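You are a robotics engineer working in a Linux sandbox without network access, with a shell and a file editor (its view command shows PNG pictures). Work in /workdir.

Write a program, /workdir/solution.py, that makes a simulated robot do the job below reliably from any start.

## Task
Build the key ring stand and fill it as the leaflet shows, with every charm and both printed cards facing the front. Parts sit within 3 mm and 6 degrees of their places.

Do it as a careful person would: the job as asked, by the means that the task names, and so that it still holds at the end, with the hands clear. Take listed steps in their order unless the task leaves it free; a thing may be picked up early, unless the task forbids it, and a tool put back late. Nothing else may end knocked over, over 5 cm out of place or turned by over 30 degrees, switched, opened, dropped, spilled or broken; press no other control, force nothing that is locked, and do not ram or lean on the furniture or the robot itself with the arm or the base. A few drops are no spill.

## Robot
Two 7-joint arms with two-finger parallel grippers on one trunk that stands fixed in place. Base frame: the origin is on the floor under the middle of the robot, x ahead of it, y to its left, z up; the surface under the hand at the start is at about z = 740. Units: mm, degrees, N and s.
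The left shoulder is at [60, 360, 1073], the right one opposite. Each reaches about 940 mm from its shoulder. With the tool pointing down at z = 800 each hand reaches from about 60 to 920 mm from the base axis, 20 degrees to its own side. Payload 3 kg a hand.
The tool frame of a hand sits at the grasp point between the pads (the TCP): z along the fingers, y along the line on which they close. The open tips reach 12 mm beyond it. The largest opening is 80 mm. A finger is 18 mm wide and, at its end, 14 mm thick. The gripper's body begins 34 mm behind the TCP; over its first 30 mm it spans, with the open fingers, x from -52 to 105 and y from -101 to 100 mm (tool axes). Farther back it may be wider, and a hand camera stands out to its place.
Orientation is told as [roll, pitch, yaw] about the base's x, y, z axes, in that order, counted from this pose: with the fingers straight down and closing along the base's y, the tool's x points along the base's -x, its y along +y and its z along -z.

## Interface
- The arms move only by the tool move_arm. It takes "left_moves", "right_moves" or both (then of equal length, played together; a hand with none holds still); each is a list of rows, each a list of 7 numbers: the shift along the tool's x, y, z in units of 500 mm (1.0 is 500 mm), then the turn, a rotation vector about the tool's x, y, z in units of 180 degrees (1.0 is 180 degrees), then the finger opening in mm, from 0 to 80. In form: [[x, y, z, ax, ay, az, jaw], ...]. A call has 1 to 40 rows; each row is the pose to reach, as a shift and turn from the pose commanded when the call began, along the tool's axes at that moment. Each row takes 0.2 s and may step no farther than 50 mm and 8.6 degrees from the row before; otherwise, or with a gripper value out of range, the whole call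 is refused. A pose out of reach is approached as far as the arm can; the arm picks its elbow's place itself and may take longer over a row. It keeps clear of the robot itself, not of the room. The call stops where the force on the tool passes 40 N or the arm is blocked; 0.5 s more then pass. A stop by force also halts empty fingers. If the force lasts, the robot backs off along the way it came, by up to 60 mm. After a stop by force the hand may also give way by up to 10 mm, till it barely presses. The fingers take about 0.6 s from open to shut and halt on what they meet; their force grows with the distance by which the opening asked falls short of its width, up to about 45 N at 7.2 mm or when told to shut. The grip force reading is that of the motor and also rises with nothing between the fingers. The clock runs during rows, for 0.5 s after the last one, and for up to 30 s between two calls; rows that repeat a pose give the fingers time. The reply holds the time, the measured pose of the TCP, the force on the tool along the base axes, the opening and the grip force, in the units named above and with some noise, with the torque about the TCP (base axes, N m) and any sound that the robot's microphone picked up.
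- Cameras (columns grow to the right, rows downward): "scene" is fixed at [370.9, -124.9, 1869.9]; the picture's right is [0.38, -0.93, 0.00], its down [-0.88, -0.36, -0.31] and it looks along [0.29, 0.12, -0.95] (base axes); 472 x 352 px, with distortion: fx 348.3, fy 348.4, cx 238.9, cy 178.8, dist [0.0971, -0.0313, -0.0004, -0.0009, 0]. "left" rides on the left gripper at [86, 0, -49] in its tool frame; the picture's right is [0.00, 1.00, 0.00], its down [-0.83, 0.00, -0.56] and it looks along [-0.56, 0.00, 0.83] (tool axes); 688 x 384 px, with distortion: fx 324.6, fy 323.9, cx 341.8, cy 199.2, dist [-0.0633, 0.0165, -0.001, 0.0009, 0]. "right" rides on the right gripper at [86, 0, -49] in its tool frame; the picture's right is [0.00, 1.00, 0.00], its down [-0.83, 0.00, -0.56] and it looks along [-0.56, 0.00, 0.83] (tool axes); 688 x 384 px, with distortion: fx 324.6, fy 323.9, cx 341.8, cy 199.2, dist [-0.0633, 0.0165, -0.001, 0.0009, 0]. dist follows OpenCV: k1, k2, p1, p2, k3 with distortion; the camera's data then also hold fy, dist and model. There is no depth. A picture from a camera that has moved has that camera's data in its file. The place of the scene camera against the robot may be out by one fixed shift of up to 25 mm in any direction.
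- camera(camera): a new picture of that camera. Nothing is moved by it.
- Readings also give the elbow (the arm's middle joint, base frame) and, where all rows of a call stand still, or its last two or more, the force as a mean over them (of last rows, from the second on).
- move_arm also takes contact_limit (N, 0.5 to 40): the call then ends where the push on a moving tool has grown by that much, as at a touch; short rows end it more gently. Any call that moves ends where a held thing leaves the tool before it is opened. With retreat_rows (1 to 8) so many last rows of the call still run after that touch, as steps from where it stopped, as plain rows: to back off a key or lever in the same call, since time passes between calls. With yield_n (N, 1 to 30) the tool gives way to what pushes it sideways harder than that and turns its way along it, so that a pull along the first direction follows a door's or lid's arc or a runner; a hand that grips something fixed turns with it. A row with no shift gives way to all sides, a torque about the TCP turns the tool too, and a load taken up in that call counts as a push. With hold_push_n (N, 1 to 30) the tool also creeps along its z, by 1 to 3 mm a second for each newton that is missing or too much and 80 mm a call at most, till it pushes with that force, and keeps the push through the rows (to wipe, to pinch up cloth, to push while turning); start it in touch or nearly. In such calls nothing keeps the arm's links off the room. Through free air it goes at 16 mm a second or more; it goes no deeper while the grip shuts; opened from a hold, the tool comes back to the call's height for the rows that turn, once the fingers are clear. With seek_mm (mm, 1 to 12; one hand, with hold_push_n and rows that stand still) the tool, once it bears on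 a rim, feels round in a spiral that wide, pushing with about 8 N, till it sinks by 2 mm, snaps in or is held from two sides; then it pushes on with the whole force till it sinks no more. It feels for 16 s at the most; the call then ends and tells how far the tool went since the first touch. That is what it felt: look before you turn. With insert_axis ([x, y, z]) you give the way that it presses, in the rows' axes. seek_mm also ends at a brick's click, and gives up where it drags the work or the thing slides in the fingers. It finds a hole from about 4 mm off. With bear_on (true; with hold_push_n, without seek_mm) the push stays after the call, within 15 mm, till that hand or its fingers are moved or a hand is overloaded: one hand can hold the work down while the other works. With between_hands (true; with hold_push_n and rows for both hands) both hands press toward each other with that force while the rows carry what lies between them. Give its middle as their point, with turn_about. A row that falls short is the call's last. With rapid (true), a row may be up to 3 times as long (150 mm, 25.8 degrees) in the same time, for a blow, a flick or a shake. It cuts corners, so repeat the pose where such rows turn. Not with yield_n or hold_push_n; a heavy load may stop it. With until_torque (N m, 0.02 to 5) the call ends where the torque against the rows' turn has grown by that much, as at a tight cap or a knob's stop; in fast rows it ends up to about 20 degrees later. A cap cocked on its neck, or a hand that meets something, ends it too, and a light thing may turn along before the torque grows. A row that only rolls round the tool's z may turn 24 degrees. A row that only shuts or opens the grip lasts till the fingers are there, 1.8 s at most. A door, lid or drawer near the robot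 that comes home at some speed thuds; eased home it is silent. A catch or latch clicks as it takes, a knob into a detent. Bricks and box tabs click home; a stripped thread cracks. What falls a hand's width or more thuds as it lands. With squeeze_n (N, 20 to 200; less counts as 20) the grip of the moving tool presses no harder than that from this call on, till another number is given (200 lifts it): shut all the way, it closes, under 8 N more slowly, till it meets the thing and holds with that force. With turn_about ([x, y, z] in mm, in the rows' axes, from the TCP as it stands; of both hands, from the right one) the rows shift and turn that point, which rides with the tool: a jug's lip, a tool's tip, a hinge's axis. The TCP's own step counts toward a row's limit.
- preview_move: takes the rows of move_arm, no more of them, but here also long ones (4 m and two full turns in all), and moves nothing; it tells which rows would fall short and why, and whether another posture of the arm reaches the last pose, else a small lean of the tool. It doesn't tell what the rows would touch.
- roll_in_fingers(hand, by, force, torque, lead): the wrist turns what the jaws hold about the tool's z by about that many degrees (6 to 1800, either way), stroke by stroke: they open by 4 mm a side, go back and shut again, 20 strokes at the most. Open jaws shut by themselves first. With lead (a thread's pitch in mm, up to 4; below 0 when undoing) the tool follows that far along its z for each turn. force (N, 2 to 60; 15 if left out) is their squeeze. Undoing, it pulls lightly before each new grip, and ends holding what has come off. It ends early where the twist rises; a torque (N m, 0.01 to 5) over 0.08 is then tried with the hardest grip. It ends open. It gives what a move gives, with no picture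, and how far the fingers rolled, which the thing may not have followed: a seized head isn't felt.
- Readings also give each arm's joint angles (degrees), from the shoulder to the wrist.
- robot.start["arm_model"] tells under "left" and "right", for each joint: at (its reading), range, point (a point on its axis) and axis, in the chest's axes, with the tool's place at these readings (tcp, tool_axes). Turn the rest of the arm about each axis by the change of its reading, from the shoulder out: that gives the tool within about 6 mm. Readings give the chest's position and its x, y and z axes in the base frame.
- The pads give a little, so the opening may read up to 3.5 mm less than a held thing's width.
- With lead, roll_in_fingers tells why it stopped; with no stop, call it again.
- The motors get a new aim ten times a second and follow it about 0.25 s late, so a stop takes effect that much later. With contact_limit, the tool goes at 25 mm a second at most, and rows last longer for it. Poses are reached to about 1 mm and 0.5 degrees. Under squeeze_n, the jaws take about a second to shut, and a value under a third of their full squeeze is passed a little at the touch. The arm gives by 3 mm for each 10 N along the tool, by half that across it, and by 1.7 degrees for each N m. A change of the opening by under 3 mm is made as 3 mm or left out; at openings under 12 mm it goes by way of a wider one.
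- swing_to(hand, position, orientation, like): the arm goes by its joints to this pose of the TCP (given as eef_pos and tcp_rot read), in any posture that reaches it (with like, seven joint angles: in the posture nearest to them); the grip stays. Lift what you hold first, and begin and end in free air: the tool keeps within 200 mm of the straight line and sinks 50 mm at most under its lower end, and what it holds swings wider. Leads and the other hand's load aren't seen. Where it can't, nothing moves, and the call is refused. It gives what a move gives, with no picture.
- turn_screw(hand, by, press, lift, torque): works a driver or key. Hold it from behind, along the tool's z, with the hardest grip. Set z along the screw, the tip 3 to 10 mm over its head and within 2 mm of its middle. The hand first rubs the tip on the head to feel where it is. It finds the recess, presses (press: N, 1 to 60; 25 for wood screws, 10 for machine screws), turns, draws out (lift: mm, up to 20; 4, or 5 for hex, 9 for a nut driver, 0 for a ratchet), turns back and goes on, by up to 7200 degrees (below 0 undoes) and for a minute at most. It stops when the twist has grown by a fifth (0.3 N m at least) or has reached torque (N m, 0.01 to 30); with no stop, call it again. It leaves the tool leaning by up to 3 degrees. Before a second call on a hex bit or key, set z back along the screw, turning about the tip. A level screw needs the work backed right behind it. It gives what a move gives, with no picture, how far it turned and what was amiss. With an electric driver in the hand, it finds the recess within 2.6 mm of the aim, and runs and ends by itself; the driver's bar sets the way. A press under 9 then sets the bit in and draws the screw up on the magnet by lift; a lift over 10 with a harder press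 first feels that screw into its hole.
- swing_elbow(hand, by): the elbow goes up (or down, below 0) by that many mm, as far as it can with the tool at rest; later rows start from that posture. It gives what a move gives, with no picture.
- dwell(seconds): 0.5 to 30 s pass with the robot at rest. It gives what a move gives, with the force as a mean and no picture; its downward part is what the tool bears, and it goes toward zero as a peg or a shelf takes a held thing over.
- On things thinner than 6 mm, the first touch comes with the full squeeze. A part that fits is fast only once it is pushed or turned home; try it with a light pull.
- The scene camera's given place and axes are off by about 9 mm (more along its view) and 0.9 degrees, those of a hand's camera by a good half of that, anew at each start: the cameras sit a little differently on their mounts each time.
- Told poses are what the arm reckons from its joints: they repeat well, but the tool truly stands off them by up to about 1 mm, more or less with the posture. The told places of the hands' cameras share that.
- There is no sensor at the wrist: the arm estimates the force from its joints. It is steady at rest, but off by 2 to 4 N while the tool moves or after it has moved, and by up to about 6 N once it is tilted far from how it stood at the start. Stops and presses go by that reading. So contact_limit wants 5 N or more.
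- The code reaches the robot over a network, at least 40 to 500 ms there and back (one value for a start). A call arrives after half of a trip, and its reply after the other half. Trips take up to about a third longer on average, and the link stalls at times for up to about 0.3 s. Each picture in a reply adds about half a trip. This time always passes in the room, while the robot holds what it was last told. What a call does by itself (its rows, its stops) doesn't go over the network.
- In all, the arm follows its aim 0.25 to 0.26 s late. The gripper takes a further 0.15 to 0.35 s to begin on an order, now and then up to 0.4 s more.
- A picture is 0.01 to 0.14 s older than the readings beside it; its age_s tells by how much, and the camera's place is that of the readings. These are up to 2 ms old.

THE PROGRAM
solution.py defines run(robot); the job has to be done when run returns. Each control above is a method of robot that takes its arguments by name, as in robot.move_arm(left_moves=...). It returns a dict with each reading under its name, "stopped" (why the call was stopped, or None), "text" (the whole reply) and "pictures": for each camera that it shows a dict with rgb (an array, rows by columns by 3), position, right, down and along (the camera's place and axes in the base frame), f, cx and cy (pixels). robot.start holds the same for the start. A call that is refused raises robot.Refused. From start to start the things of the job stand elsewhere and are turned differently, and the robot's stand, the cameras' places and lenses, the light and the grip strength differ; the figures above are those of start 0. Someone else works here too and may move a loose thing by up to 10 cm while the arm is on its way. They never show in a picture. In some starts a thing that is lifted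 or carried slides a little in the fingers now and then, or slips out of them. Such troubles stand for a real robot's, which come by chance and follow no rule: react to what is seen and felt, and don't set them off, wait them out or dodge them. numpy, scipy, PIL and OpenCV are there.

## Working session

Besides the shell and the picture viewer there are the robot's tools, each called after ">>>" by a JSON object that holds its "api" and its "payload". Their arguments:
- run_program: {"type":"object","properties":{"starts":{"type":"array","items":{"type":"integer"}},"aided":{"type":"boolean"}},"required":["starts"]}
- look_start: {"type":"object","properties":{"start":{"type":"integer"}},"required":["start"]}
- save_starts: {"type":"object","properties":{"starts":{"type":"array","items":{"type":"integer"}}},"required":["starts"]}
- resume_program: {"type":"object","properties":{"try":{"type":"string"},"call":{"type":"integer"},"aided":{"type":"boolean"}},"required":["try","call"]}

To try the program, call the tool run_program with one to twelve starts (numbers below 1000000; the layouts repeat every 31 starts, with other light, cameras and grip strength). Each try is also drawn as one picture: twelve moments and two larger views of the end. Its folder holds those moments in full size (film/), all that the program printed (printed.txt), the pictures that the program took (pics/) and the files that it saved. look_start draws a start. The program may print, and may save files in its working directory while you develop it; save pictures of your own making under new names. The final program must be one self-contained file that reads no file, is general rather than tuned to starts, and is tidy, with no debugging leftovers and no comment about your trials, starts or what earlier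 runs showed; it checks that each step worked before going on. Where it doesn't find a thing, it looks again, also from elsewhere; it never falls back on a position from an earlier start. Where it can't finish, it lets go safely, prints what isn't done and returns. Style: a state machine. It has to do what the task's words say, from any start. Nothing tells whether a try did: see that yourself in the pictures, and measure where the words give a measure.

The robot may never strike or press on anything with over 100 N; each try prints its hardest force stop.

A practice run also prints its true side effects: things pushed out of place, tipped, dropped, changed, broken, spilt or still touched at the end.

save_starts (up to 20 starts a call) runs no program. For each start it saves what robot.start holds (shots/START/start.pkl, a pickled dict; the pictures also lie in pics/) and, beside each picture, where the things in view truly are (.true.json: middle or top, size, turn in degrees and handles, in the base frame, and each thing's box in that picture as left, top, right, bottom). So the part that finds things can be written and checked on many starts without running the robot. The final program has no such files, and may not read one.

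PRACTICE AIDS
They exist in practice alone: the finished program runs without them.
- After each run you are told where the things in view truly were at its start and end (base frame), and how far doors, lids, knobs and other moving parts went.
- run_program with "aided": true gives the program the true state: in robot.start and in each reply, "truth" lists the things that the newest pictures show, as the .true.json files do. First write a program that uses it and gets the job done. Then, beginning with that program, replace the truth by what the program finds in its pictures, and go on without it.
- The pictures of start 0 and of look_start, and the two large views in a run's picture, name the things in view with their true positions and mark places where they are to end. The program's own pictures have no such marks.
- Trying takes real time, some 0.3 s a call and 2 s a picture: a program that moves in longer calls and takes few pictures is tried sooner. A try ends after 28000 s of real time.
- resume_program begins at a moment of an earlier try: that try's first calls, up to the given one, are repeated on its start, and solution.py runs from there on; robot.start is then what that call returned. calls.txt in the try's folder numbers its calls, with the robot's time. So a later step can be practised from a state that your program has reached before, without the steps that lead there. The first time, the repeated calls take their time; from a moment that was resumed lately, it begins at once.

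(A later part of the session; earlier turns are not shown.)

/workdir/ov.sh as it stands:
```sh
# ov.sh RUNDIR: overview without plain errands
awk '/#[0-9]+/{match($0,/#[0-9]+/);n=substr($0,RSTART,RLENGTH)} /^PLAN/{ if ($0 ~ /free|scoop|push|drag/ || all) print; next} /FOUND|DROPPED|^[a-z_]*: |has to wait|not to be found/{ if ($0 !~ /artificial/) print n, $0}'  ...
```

>>> {"api": "run_program", "payload": {"starts": [9,8,16]}}

```text
start 9: the program ran to its end; ended at 2763 s after 1174 calls; force stops 1, the hardest at 40 N; side effects: none; picture: runs/045_start9/film.png
truly, at the start (base frame, mm): key ring stand base middle [735.0, -30.0, 759.0], turned -90.0 degrees; stepped side middle [795.0, -230.0, 802.0], turned -90.0 degrees; stepped side middle [795.0, -300.0, 802.0], turned -90.0 degrees; slotted rail middle [572.0, -325.0, 761.0], turned -90.0 degrees; slotted rail middle [629.0, -325.0, 761.0], turned -90.0 degrees; slotted rail middle [686.0, -295.0, 761.0], turned -94.0 degrees; carded pig key ring middle [659.0, 238.0, 791.0], turned -90.0 degrees; carded pig key ring middle [584.0, 302.0, 791.0], turned -90.0 degrees; carded pig key ring middle [734.0, 366.0, 791.0], turned -90.0 degrees; carded bear key ring middle [584.0, 174.0, 791.0], turned -90.0 degrees; carded bear key ring middle [734.0, 238.0, 791.0], turned -90.0 degrees; carded bear key ring middle [659.0, 366.0, 791.0], turned -90.0 degrees; carded cat key ring middle [584.0, 366.0, 791.0], turned -90.0 degrees; carded cat key ring middle [659.0, 174.0, 791.0], turned -90.0 degrees; carded cat key ring middle [734.0, 302.0, 791.0], turned -90.0 degrees; carded frog key ring middle [659.0, 302.0, 791.0], turned -90.0 degrees
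truly, at the end (base frame, mm): key ring stand base middle [629.0, -176.0, 759.0], turned -94.0 degrees; stepped side middle [623.0, -261.0, 802.0], turned -94.0 degrees; stepped side middle [636.0, -91.0, 802.0], turned -94.0 degrees; slotted rail middle [629.0, -176.0, 823.0], turned -94.0 degrees; slotted rail middle [677.0, -180.0, 851.0], turned -94.0 degrees; slotted rail middle [581.0, -173.0, 795.0], turned 86.0 degrees; carded pig key ring middle [657.0, 263.0, 791.0], turned -89.0 degrees; carded pig key ring middle [580.0, 325.0, 791.0], turned -89.0 degrees; carded pig key ring middle [729.0, 393.0, 791.0], turned -89.0 degrees; carded bear key ring middle [583.0, 197.0, 791.0], turned -89.0 degrees; carded bear key ring middle [732.0, 265.0, 791.0], turned -89.0 degrees; carded bear key ring middle [654.0, 391.0, 791.0], turned -89.0 degrees; carded cat key ring middle [579.0, 389.0, 791.0], turned -89.0 degrees; carded cat key ring middle [658.0, 199.0, 791.0], turned -89.0 degrees; carded cat key ring middle [730.0, 329.0, 791.0], turned -89.0 degrees; carded frog key ring middle [798.0, 121.0, 753.0], turned 90.0 degrees
truly, parts that move: door lever turns from 0 (shut) to 40 (open) degrees: -0 at the start, -0 to -0 on the way, -0 at the end
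 was blocked; the commanded pose is now the measured one
set_down: stopped in row 3 (left hand): the arm was blocked (forearm on something outside); the commanded pose is now the measured one
set_down: stopped in row 2 (left hand): the arm was blocked (forearm on something outside); the commanded pose is now the measured one
set_down: stopped in row 3 (left hand): the arm was blocked (forearm on something outside); the commanded pose is now the measured one
set_down: stopped in row 2 (left hand): the arm was blocked (forearm on something outside); the commanded pose is now the measured one
set_down: stopped in row 2 (left hand): the arm was blocked (forearm on something outside); the commanded pose is now the measured one
set_down: stopped (left hand): the arm was blocked (forearm on something outside); the commanded pose is now the measured one
set_down: stopped in row 2 (left hand): the arm was blocked; the commanded pose is now the measured one
set_down: stopped in row 2 (left hand): the arm was blocked (forearm on something outside); the commanded pose is now the measured one
set_down: stopped in row 2 (left hand): the arm was blocked; the commanded pose is now the measured one
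FOUND white fallen [731.  34. 758.] x [-0.04 -0.2   0.98] z [-0.    0.98  0.2 ]
FOUND price card fallen [526. 111. 742.] x [-0.04 -0.   -1.  ] z [ 1.   -0.01 -0.04]
set_in: stopped in row 1 (left hand): the arm was blocked (forearm on something outside); the commanded pose is now the measured one
set_in: stopped in row 2 (right hand): the arm was blocked (forearm on the other arm); the commanded pose is now the measured one
set_in: stopped in row 2 (left hand): the arm was blocked (forearm on something outside); the commanded pose is now the measured one
set_in: out of reach
set_in: stopped in row 11 (left hand): the arm was blocked (forearm on something outside); the commanded pose is now the measured one
set_in: stopped in row 2 (left hand): the arm was blocked (forearm on something outside); the commanded pose is now the measured one
set_in: stopped in row 2 (right hand): the arm was blocked; the commanded pose is now the measured one
set_in: out of reach
not done: price card, white key ring in row 1, red key ring in row 1, yellow key ring in row 1, blue key ring in row 1, red key ring in row 2, red key ring in row 3, white key ring in row 3, white key ring in row 2, blue key ring in row 2, blue key ring in row 3, yellow key ring in row 3, yellow key ring in row 2
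END 2763.2

start 8: the program ran to its end; ended at 1180 s after 694 calls; force stops 0; side effects: none; picture: runs/045_start8/film.png
truly, at the start (base frame, mm): key ring stand base middle [723.0, -91.0, 759.0], turned -97.0 degrees; stepped side middle [845.0, -280.0, 802.0], turned -90.0 degrees; stepped side middle [845.0, -350.0, 802.0], turned -90.0 degrees; slotted rail middle [613.0, -379.0, 761.0], turned -100.0 degrees; slotted rail middle [679.0, -375.0, 761.0], turned -90.0 degrees; slotted rail middle [736.0, -375.0, 761.0], turned -90.0 degrees; carded pig key ring middle [709.0, 188.0, 791.0], turned -90.0 degrees; carded pig key ring middle [634.0, 252.0, 791.0], turned -90.0 degrees; carded pig key ring middle [784.0, 316.0, 791.0], turned -90.0 degrees; carded bear key ring middle [634.0, 124.0, 791.0], turned -90.0 degrees; carded bear key ring middle [784.0, 188.0, 791.0], turned -90.0 degrees; carded bear key ring middle [709.0, 316.0, 791.0], turned -90.0 degrees; carded cat key ring middle [634.0, 316.0, 791.0], turned -90.0 degrees; carded cat key ring middle [709.0, 124.0, 791.0], turned -90.0 degrees; carded cat key ring middle [784.0, 252.0, 791.0], turned -90.0 degrees; carded frog key ring middle [709.0, 252.0, 791.0], turned -90.0 degrees
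truly, at the end (base frame, mm): key ring stand base middle [675.0, -52.0, 759.0], turned -92.0 degrees; stepped side middle [672.0, -138.0, 802.0], turned -92.0 degrees; stepped side middle [678.0, 32.0, 802.0], turned -92.0 degrees; slotted rail middle [627.0, -51.0, 795.0], turned -92.0 degrees; slotted rail middle [675.0, -53.0, 823.0], turned 88.0 degrees; slotted rail middle [723.0, -55.0, 851.0], turned 88.0 degrees; carded pig key ring middle [720.0, 31.0, 885.0], turned -92.0 degrees; carded pig key ring middle [623.0, 35.0, 829.0], turned -92.0 degrees; carded pig key ring middle [672.0, 33.0, 857.0], turned -92.0 degrees; carded bear key ring middle [621.0, -22.0, 829.0], turned -92.0 degrees; carded bear key ring middle [718.0, -27.0, 885.0], turned -92.0 degrees; carded bear key ring middle [669.0, -25.0, 857.0], turned -92.0 degrees; carded cat key ring middle [619.0, -78.0, 829.0], turned -92.0 degrees; carded cat key ring middle [667.0, -81.0, 857.0], turned -92.0 degrees; carded cat key ring middle [715.0, -83.0, 885.0], turned -92.0 degrees; carded frog key ring middle [714.0, -140.0, 885.0], turned -92.0 degrees
DROPPED price card row 12 at [754.  97. 978.]
set_in: artificial drop
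FOUND price card fallen [754.  82. 788.] x [ 0.99 -0.08  0.1 ] z [-0.1  0.   1. ]
set_in: the white key ring in row 3 does not go in
DROPPED blue row 10 at [712. 121. 956.]
set_in: artificial drop
FOUND blue fallen [683. 111. 768.] x [ 0.35 -0.05  0.94] z [-0.94  0.02  0.35]
DROPPED yellow row 15 at [700. 126. 956.]
set_in: artificial drop
FOUND yellow fallen [683. 115. 768.] x [ 0.34 -0.05  0.94] z [-0.94 -0.05  0.34]
the stand is built and filled
END 1180.1

start 16: the program ran to its end; ended at 3959 s after 1476 calls; force stops 0; side effects: none; picture: runs/045_start16/film.png
truly, at the start (base frame, mm): key ring stand base middle [735.0, -30.0, 759.0], turned -90.0 degrees; stepped side middle [795.0, -230.0, 802.0], turned -90.0 degrees; stepped side middle [795.0, -300.0, 802.0], turned -90.0 degrees; slotted rail middle [564.0, -216.0, 761.0], turned -97.0 degrees; slotted rail middle [633.0, -359.0, 761.0], turned 93.0 degrees; slotted rail middle [686.0, -325.0, 761.0], turned -90.0 degrees; carded pig key ring middle [659.0, 238.0, 791.0], turned -90.0 degrees; carded pig key ring middle [584.0, 302.0, 791.0], turned -90.0 degrees; carded pig key ring middle [734.0, 366.0, 791.0], turned -90.0 degrees; carded bear key ring middle [584.0, 174.0, 791.0], turned -90.0 degrees; carded bear key ring middle [734.0, 238.0, 791.0], turned -90.0 degrees; carded bear key ring middle [659.0, 366.0, 791.0], turned -90.0 degrees; carded cat key ring middle [584.0, 366.0, 791.0], turned -90.0 degrees; carded cat key ring middle [659.0, 174.0, 791.0], turned -90.0 degrees; carded cat key ring middle [734.0, 302.0, 791.0], turned -90.0 degrees; carded frog key ring middle [659.0, 302.0, 791.0], turned -90.0 degrees
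truly, at the end (base frame, mm): key ring stand base middle [638.0, -148.0, 759.0], turned -97.0 degrees; stepped side middle [622.0, -273.0, 773.0], turned 93.0 degrees; stepped side middle [643.0, -104.0, 773.0], turned 31.0 degrees; slotted rail middle [587.0, -169.0, 790.0], turned -97.0 degrees; slotted rail middle [630.0, -210.0, 790.0], turned -97.0 degrees; slotted rail middle [674.0, -240.0, 790.0], turned -97.0 degrees; carded pig key ring middle [678.0, -154.0, 824.0], turned -97.0 degrees; carded pig key ring middle [590.0, -83.0, 824.0], turned -97.0 degrees; carded pig key ring middle [633.0, -126.0, 824.0], turned -97.0 degrees; carded bear key ring middle [584.0, -139.0, 824.0], turned -97.0 degrees; carded bear key ring middle [671.0, -211.0, 824.0], turned -97.0 degrees; carded bear key ring middle [626.0, -182.0, 824.0], turned -97.0 degrees; carded cat key ring middle [577.0, -196.0, 824.0], turned -97.0 degrees; carded cat key ring middle [622.0, -399.0, 753.0], turned -91.0 degrees; carded cat key ring middle [620.0, -238.0, 824.0], turned -97.0 degrees; carded frog key ring middle [656.0, 304.0, 791.0], turned -91.0 degrees
DROPPED price card row 10 at [772. 142. 978.]
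set_in: artificial drop
FOUND price card fallen [773. 198. 773.] x [1.   0.02 0.01] z [-0.01 -0.    1.  ]
DROPPED red row 8 at [666. 150. 981.]
set_in: artificial drop
FOUND red fallen [629. 162. 770.] x [-0.03  0.01  1.  ] z [ 1.   -0.03  0.03]
FOUND red fallen [629. 162. 770.] x [-0.01  0.01  1.  ] z [ 1.   -0.04  0.01]
FOUND red fallen [630. 136. 770.] x [0.   0.02 1.  ] z [-1. -0.  0.]
FOUND red fallen [635. 225. 770.] x [ 0.   -0.01  1.  ] z [-1.    0.09  0.  ]
FOUND red fallen [633. 140. 765.] x [-0.27 -0.08  0.96] z [ 0.96 -0.01  0.27]
search: the base is not to be found
FOUND red fallen [632. 140. 765.] x [-0.26 -0.15  0.95] z [ 0.96 -0.04  0.26]
pick_up: the fingers did not close on the red
FOUND red fallen [627. 143. 765.] x [-0.26 -0.33  0.91] z [ 0.96 -0.19  0.2 ]
hand_over: the hands cannot meet at the red
search: the base is not to be found
search: the base is not to be found
search: the base is not to be found
search: the base is not to be found
search: the base is not to be found
search: the base is not to be found
search: the base is not to be found
search: the base is not to be found
search: the base is not to be found
search: the base is not to be found
search: the base is not to be found
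search: the base is not to be found
search: the base is not to be found
search: the base is not to be found
search: the base is not to be found
search: the base is not to be found
search: the base is not to be found
search: the base is not to be found
search: the base is not to be found
search: the base is not to be found
search: the base is not to be found
search: the base is not to be found
search: the base is not to be found
search: the base is not to be found
search: the base is not to be found
search: the base is not to be found
search: the base is not to be found
search: the base is not to be found
search: the base is not to be found
search: the base is not to be found
search: the base is not to be found
search: the base is not to be found
search: the base is not to be found
search: the base is not to be found
search: the base is not to be found
search: the base is not to be found
not done: red key ring in row 3, white key ring in row 3, white key ring in row 2
END 3958.6
```

```bash
cd /workdir && wc -l src/*.py && sh ov.sh runs/045_start16 | head -80
```

```text
   179 src/a_geometry.py
   102 src/b_kit.py
   180 src/c_vision.py
   146 src/d_search.py
   160 src/e_stray.py
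   184 src/f_arms.py
   522 src/g_plans.py
   793 src/j_job.py
  2266 total
PLAN @44 right side -> drag [-2. 0. 40.] [ 0. 0. -1.] 9
#186 DROPPED price card row 10 at [772. 142. 978.]
#200 FOUND price card fallen [773. 198. 773.] x [1. 0.02 0.01] z [-0.01 -0. 1. ]
#365 DROPPED red row 8 at [666. 150. 981.]
#377 FOUND red fallen [629. 162. 770.] x [-0.03 0.01 1. ] z [ 1. -0.03 0.03]
#499 FOUND red fallen [629. 162. 770.] x [-0.01 0.01 1. ] z [ 1. -0.04 0.01]
PLAN @499 left red -> push [625. 200. 775.] [ 0. 0. -1.] [0. 0. 0.] [0. 0. 1.] 0
#518 FOUND red fallen [630. 136. 770.] x [0. 0.02 1. ] z [-1. -0. 0.]
PLAN @518 left red -> push [628. 98. 786.] [ 0.17 -0.4 -0.9 ] [0. 0. 0.] [0. 0. 1.] 0
#540 FOUND red fallen [635. 225. 770.] x [ 0. -0.01 1. ] z [-1. 0.09 0. ]
PLAN @540 left red -> push [633. 269. 776.] [ 0.17 -0. -0.98] [0. 0. 0.] [0. 0. 1.] 0
#558 FOUND red fallen [633. 140. 765.] x [-0.27 -0.08 0.96] z [ 0.96 -0.01 0.27]
PLAN @558 right rail -> drag [ 0. -116. -8.] [-0. 0.94 -0.34] 26
#594 search: the base is not to be found
#611 FOUND red fallen [632. 140. 765.] x [-0.26 -0.15 0.95] z [ 0.96 -0.04 0.26]
PLAN @611 left red -> scoop [664. 122. 778.] [-0.5 0.29 -0.81] [-0. 16. 60.] [ 0. -0.15 -0.99] 2
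#617 pick_up: the fingers did not close on the red
#631 FOUND red fallen [627. 143. 765.] x [-0.26 -0.33 0.91] z [ 0.96 -0.19 0.2 ]
PLAN @631 left red -> scoop [620. 166. 779.] [ 0.21 -0.45 -0.87] [ -0. -29. 12.] [0. 0.99 0.11] 2
#648 hand_over: the hands cannot meet at the red
#675 search: the base is not to be found
PLAN @684 right rail -> drag [ 0. -116. -8.] [-0. 0.94 -0.34] 26
#699 search: the base is not to be found
PLAN @701 right rail -> drag [ 0. -116. -8.] [-0. 0.94 -0.34] 26
#716 search: the base is not to be found
PLAN @718 right rail -> drag [ 0. -116. -8.] [-0. 0.94 -0.34] 26
#733 search: the base is not to be found
PLAN @735 right rail -> drag [ 0. -116. -8.] [-0. 0.94 -0.34] 26
#750 search: the base is not to be found
PLAN @752 right rail -> drag [ 0. -116. -8.] [-0. 0.94 -0.34] 26
#768 search: the base is not to be found
PLAN @770 right rail -> drag [ 0. -116. -8.] [-0. 0.94 -0.34] 26
#785 search: the base is not to be found
PLAN @787 right rail -> drag [ 0. -116. -8.] [-0. 0.94 -0.34] 26
#802 search: the base is not to be found
PLAN @804 right rail -> drag [ 0. -116. -8.] [-0. 0.94 -0.34] 26
#820 search: the base is not to be found
PLAN @822 right rail -> drag [ 0. -116. -8.] [-0. 0.94 -0.34] 26
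#837 search: the base is not to be found
PLAN @839 right rail -> drag [ 0. -116. -8.] [-0. 0.94 -0.34] 26
#854 search: the base is not to be found
PLAN @856 right rail -> drag [ 0. -116. -8.] [-0. 0.94 -0.34] 26
#872 search: the base is not to be found
PLAN @874 right rail -> drag [ 0. -116. -8.] [-0. 0.94 -0.34] 26
#889 search: the base is not to be found
PLAN @891 right rail -> drag [ 0. -116. -8.] [-0. 0.94 -0.34] 26
#906 search: the base is not to be found
PLAN @908 right rail -> drag [ 0. -116. -8.] [-0. 0.94 -0.34] 26
#924 search: the base is not to be found
PLAN @926 right rail -> drag [ 0. -116. -8.] [-0. 0.94 -0.34] 26
#941 search: the base is not to be found
PLAN @943 right rail -> drag [ 0. -116. -8.] [-0. 0.94 -0.34] 26
#958 search: the base is not to be found
PLAN @960 right rail -> drag [ 0. -116. -8.] [-0. 0.94 -0.34] 26
#976 search: the base is not to be found
PLAN @978 right rail -> drag [ 0. -116. -8.] [-0. 0.94 -0.34] 26
#993 search: the base is not to be found
#1016 search: the base is not to be found
#1041 search: the base is not to be found
#1071 search: the base is not to be found
#1096 search: the base is not to be found
#1126 search: the base is not to be found
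#1151 search: the base is not to be found
#1181 search: the base is not to be found
#1206 search: the base is not to be found
#1236 search: the base is not to be found
#1261 search: the base is not to be found
#1291 search: the base is not to be found
#1316 search: the base is not to be found
#1346 search: the base is not to be found
#1371 search: the base is not to be found
#1401 search: the base is not to be found
#1426 search: the base is not to be found
#1456 search: the base is not to be found
```

```bash
cd /workdir && diff -r src_bak_ctx11 src | head -700
```

```text
diff -r src_bak_ctx11/b_kit.py src/b_kit.py
59a60
>         self.refound = 0       # searches that found it since it was last made out from close by
diff -r src_bak_ctx11/g_plans.py src/g_plans.py
10c10
< LEANS = [(0, 0), (0, -10), (0, -20), (0, -30), *itertools.product((10, -10, 25, -25, 40, -40), (-10,))]   # of a pushing hand
---
> PUSH_LEANS = [(0, 0), (12, 0), (24, 0), (36, 0), (-20, 0), *itertools.product((0, 24), (-10, -20, 10))]    # ahead and aside
88a89
>     end_grips: tuple = ()      # for dragging only
144c145,146
<              [(RAIL.boxes[0], 0), (RAIL.boxes[0], 2)], turns=(0, 180)),
---
>              [(RAIL.boxes[0], 0), (RAIL.boxes[0], 2)], turns=(0, 180),
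>              end_grips=[Grip(place, 26, cost) for place, cost in leaning_grips((116, -8, 70, 3))]),
205a208,215
>     @property
>     def length(self):
>         return distance_between(self.sweep[0], self.sweep[-1])
> 
>     @property
>     def key(self):
>         return self.part, self.turn, self.opening
> 
243c253,254
<         cost += np.linalg.norm(opened[0][:2, 3] - plan.arm.shoulder[:2]) / 1000 + 5 * failed.count(plan.key)
---
>         cost += np.linalg.norm(opened[0][:2, 3] - plan.arm.shoulder[:2]) / 1000
>         cost += 5 * failed.count(plan.key) if failed.count(plan.key) < 3 else np.inf
306c317,318
<     to_go, lane = min(card.middle[0] - KEPT, front + JUT) - edge, box((edge, back), (right - 6, left + 6), (low, high))
---
>     to_go = min(Solids([(card.pose, card.shape.bulk)]).centre[:, 0].min() - KEPT, front + JUT) - edge
>     lane = box((edge, back), (right - 6, left + 6), (low, high))
318c330,331
<         leads_on |= (lengths > tipping + 12) & (z > -3)
---
>         if on_rack:
>             leads_on = (lengths > tipping) & (leads_on | (z > -3))
321c334,337
<             yield angle, min(lengths[costs.argmin()], tipping, LONGEST_PUSH), costs.min()
---
>             length = lengths[costs.argmin()]
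>             length -= 20 * (length > 45 and rests[costs.argmin()] < 3)      # the last stretch is measured anew
>             square = np.abs(way @ card.pose[:3, 1:3]).max() > 0.97           # one that lies askew soon slips off
>             yield angle, min(length, tipping, LONGEST_PUSH if square else LONGEST_PUSH / 2), costs.min()
326c342
<     itself, behind = Solids([(card.pose, card.shape.bulk)]), np.arange(100, 0, -1.5)
---
>     itself, behind = Solids([(card.pose, card.shape.bulk)]), np.arange(90, 0, -1.5)
328c344
<     for (angle, length, cost), floor, (yaw, gap), (roll, pitch), aside in itertools.product(
---
>     for (angle, length, cost), floor, (yaw, gap), (lean, slant) in itertools.product(
330,331c346
<             ((0, 16), (180, 16), (0, 0), (180, 0), (90, 0), (-90, 0)),
<             LEANS, (0, -8, 8)):
---
>             ((0, 16), (180, 16), (0, 0), (180, 0), (90, 0), (-90, 0)), PUSH_LEANS):
333,343c348,361
<         hand, fingers = pose(roll=roll, pitch=pitch) @ tool(yaw=angle + yaw), hand_boxes(gap)[:6]
<         hand = pose(*(card.middle + aside * across - 12 * hand[:3, 2])[:2],
<                     floor - Solids([(hand, fingers)]).bounds()[0][2]) @ hand
<         met = Solids([(raised(pose(*(-100 * way)) @ hand, 1), fingers)]).hide(rim, card.middle - ENDLESS * way)
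<         met = (rim[met] - card.middle)[(rim[met] - card.middle) @ way < 0] @ across
<         if len(met) and min(met.max(), -met.min()) > 2:
<             coming = Solids([(pose(*(-by * way)) @ raised(hand, up), fingers) for by in behind for up in (1, 8, 16)])
<             touch = behind[(coming.clearances(itself).reshape(len(behind), -1).min(1) < 0).argmax()]
<             sweep = [pose(*((by - touch) * way)) @ hand for by in np.linspace(-7, length, 10)]
<             cost += 20 / min(met.max(), -met.min()) + max(floor - low, 0) / 4 + np.hypot(roll * 3, pitch) / 15
<             yield from ((Push(arm, card, Grip(np.eye(4), gap, 0), gap, sweep=sweep), cost) for arm in arms)
---
>         hand, fingers = pose(yaw=angle) @ pose(roll=slant * np.sign(angle or 1), pitch=-lean) @ tool(yaw=yaw), hand_boxes(gap)[:6]
>         hand = pose(*(card.middle - 12 * hand[:3, 2])[:2], floor - Solids([(hand, fingers)]).bounds()[0][2]) @ hand
>         near = [arm for arm in arms if arm.margin(hand) > 0]
>         rear, tips = rim[(rim - card.middle) @ way < 0], Solids([(raised(pose(*(-100 * way)) @ hand, 0.6), fingers)])
>         for aside in (0, -4, 4, -8, 8) if near else ():
>             met = (rear[tips.hide(rear - aside * across, card.middle - ENDLESS * way)] - card.middle) @ across
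>             straddle = min(met.max(initial=0), -met.min(initial=0))
>             if straddle > 2:
>                 start = pose(*(aside * across)) @ hand
>                 coming = Solids([(pose(*(-by * way)) @ raised(start, up), fingers) for by in behind for up in (1, 12)])
>                 touch = behind[(coming.clearances(itself).reshape(len(behind), -1).min(1) < 0).argmax()]
>                 sweep = [pose(*((by - touch) * way)) @ start for by in np.linspace(-7, length, 10)]
>                 effort = cost + 20 / straddle + max(floor - low, 0) / 4 + np.hypot(lean, 2 * slant) / 15
>                 yield from ((Push(arm, card, Grip(np.eye(4), gap, 0), gap, angle, sweep=sweep), effort) for arm in near)
407c425
<         for arm, grip in itertools.product(arms, handling.grips):
---
>         for arm, grip in itertools.product(arms, [*handling.grips, *handling.end_grips]):
469a488,498
> 
> 
> def way_past(base, holder, board, parts):
>     """The way of the base to a spot in front of the holder, as far as it is clear."""
>     (front, _, _), (_, left, _) = Solids([(holder.pose, HOLDER.boxes)]).bounds()
>     x, y = base.pose[:2, 3]
>     lane = min(x, max(front - 105, board.pose[0, 3] - 82))
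>     yaw = -3 if lane > front - 111 else 0          # keeps the leading corner off the holder
>     way = level_way((x, y, heading(base.pose)), (lane, min(y, left + 140), yaw), (lane, min(y, left + 15), yaw))
>     shortfall = np.sqrt(crowding(base, parts, [base.pose, *way], 2))
>     return way[:np.cumprod(shortfall[1:] <= shortfall[0] + 1).sum()]
diff -r src_bak_ctx11/j_job.py src/j_job.py
12c12
< MOST_SETBACKS, MOST_FAILURES, MOST_DRAGS, MOST_PUSHES = 15, 30, 10, 20
---
> MOST_STEPS, MOST_SETBACKS, MOST_FAILURES, MOST_DRAGS, MOST_PUSHES = 800, 15, 30, 12, 24
60,62c60,63
<         self.missing, self.just_found, self.failed = [], [], []
<         self.rack_drawn = False
<         self.base = self.rack = self.board = self.table = self.site = self.plan = self.relay = None
---
>         self.missing, self.failed, self.rack_shifts = [], [], []
>         self.base_aside = False
>         self.base = self.holder = self.rack = self.board = self.table = None
>         self.site = self.plan = self.relay = self.just_found = None
66c67
<         state = State.SURVEY
---
>         state, steps = State.SURVEY, itertools.count()
69c70
<                 state = getattr(self, state.value)()
---
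>                 state = getattr(self, state.value)() if next(steps) != MOST_STEPS else State.FINISH
157,159c158,160
<         enough = IN_PLACE - (0.15 if root in self.just_found else 0)
<         self.just_found = []
<         if support([picture], self.parts, self.family(root), play=1.0) >= enough:
---
>         self.just_found = None
>         if support([picture], self.parts, self.family(root), play=1.0) >= IN_PLACE - 0.15 * root.refound:
>             root.refound = 0
255c256
<         holder = self.add("parts holder", HOLDER, np.eye(4))
---
>         holder = self.holder = self.add("parts holder", HOLDER, np.eye(4))
303c304
<         if self.plan.part not in self.just_found:
---
>         if self.plan.part is not self.just_found:
320a322
>         cards = [part for part in fallen if part.shape in CARDS]
321a324
>         yield self.base_aside and any(tidy.values()) and self.plan_for_return()
326c329,330
<         yield any(tidy.values()) and (self.plan_for_base(2.5, 6) or self.plan_for_rack(sum(tidy.values(), [])))
---
>         yield any(tidy.values()) and self.plan_for_base(2.5, 6)
>         yield any(part.root is self.rack for parts in tidy.values() for part in parts) and self.drag_rack(-35, 0)
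329,330c333,334
<             yield from (best(pushes(self.arms, self.parts, part, self.rack, self.table.pose[0, 3]))
<                         for part in fallen if part.shape in CARDS)
---
>             yield from (best(pushes(self.arms, self.parts, card, self.rack, self.table.pose[0, 3])) for card in cards)
>         yield from map(self.plan_for_room, cards)
337c341
<         """With a side or a rail for a handle, the base is turned to face the robot and drawn near."""
---
>         """The base is turned to face the robot and drawn near."""
339c343
<         if self.drags >= MOST_DRAGS or (abs(yaw) < degrees and np.linalg.norm(self.site - (x, y)) < distance):
---
>         if abs(yaw) < degrees and np.linalg.norm(self.site - (x, y)) < distance:
341,343c345,371
<         self.drags += 1
<         ways = ([level_way((x, y, yaw), (x + 40, y, yaw))] if self.base_is_caught() else
<                 ways_to_site(self.base, self.board, self.parts, self.site))
---
>         if self.base_is_caught():
>             return self.drag_base([level_way((x, y, yaw), (x + 40, y, yaw))])
>         return self.drag_base(ways_to_site(self.base, self.board, self.parts, self.site))
> 
>     def plan_for_room(self, card):
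>         """To make room for the hand at a fallen card, first the stand and then the rack is drawn aside."""
>         way = way_past(self.base, self.holder, self.board, self.parts)
>         plan = len(way) > 2 and -60 < card.middle[1] - self.base.pose[1, 3] < 330 and self.drag_base([way])
>         self.base_aside |= bool(plan)
>         return plan or (0 < self.rack.pose[1, 3] - RACK_END - card.middle[1] < 70 and self.drag_rack(0, 28))
> 
>     def plan_for_return(self):
>         (x, y), yaw = self.base.pose[:2, 3], heading(self.base.pose)
>         self.base_aside = y < self.site[1] - 15
>         return self.base_aside and self.drag_base([level_way((x, y, yaw), (x, self.site[1] - 30, yaw), (*self.site, 0))])
> 
>     def drag_rack(self, dx, dy):
>         """A card near its middle serves as a handle; each shift is made only once."""
>         if (dx, dy) in self.rack_shifts:
>             return None
>         self.rack_shifts.append((dx, dy))
>         (x, y), yaw = self.rack.pose[:2, 3], heading(self.rack.pose)
>         cards = sorted(self.family(self.rack)[1:], key=lambda card: abs(np.cross(card.local[:3, 3], (dx, dy, 0))[2]))
>         return plan_drag(self.arms, self.parts, cards[:6], [level_way((x, y, yaw), (x + dx, y + dy, yaw))])
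> 
>     def drag_base(self, ways):
>         """A side or a rail serves as a handle."""
345c373,375
<         return plan_drag(self.arms, self.parts, handles, ways)
---
>         plan = plan_drag(self.arms, self.parts, handles, ways) if self.drags < MOST_DRAGS else None
>         self.drags += plan is not None
>         return plan
353,362d382
<     def plan_for_rack(self, wanted):
<         """A rack with a card that is out of reach is drawn a little nearer by a card in its middle."""
<         if self.rack_drawn or not any(part.root is self.rack for part in wanted):
<             return None
<         self.rack_drawn = True
<         x, y = self.rack.pose[:2, 3]
<         yaw = heading(self.rack.pose)
<         cards = sorted(self.family(self.rack)[1:], key=lambda card: abs(card.local[1, 3]) + card.local[0, 3] / 10)
<         return plan_drag(self.arms, self.parts, cards[:2], [level_way((x, y, yaw), (x - 35, y, yaw))])
< 
565c585,587
<                 self.just_found = sought
---
>                 self.just_found = None
>                 for part in sought:
>                     part.refound += 1
587c609,611
<         self.just_found = [part]
---
>         self.just_found = part
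>         if isinstance(self.plan, Push) and np.linalg.norm(part.middle[:2] - last) > 0.7 * self.plan.length:
>             self.failed.append(self.plan.key)
625c649
<         plan, self.just_found = self.plan, []
---
>         plan, self.just_found = self.plan, None
641c665
<         plan, self.just_found = self.plan, []
---
>         plan, self.just_found = self.plan, None
658c682
<         counts, places = 0, []
---
>         counts, places, colours = 0, [], []
667a692
>             colours.append(face_colour([picture], self.parts, part))
669a695,696
>         if part.shape is KEY_RING and all(colour is not None for colour in colours):
>             self.sort_out(part, np.mean(colours, axis=0))
673a701,711
>     def sort_out(self, ring, colour):
>         """What was picked up may be a neighbour that the fallen key ring knocked out; the two then swap names."""
>         misfit = {name: np.linalg.norm(colour - usual) for name, usual in CARD_COLOURS.items()}
>         name = min(misfit, key=misfit.get)
>         alike = [part for part in self.family(self.rack) if part.name == name]
>         if alike and misfit[name] < misfit[ring.name] / 2.5:
>             other = min(alike, key=lambda part: distance_between(part.pose, ring.origin.pose))
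>             ring.name, other.name = name, ring.name
>             ring.origin, other.origin = self.place_of(other), ring.origin
>             other.put(other.pose, None, fallen=True)
> 
678c716
<         due = [seat for seat in self.due() if seat.wants == part.name]
---
>         due = [seat for seat in self.due() if seat.wants == part.name] or [part.origin]
```

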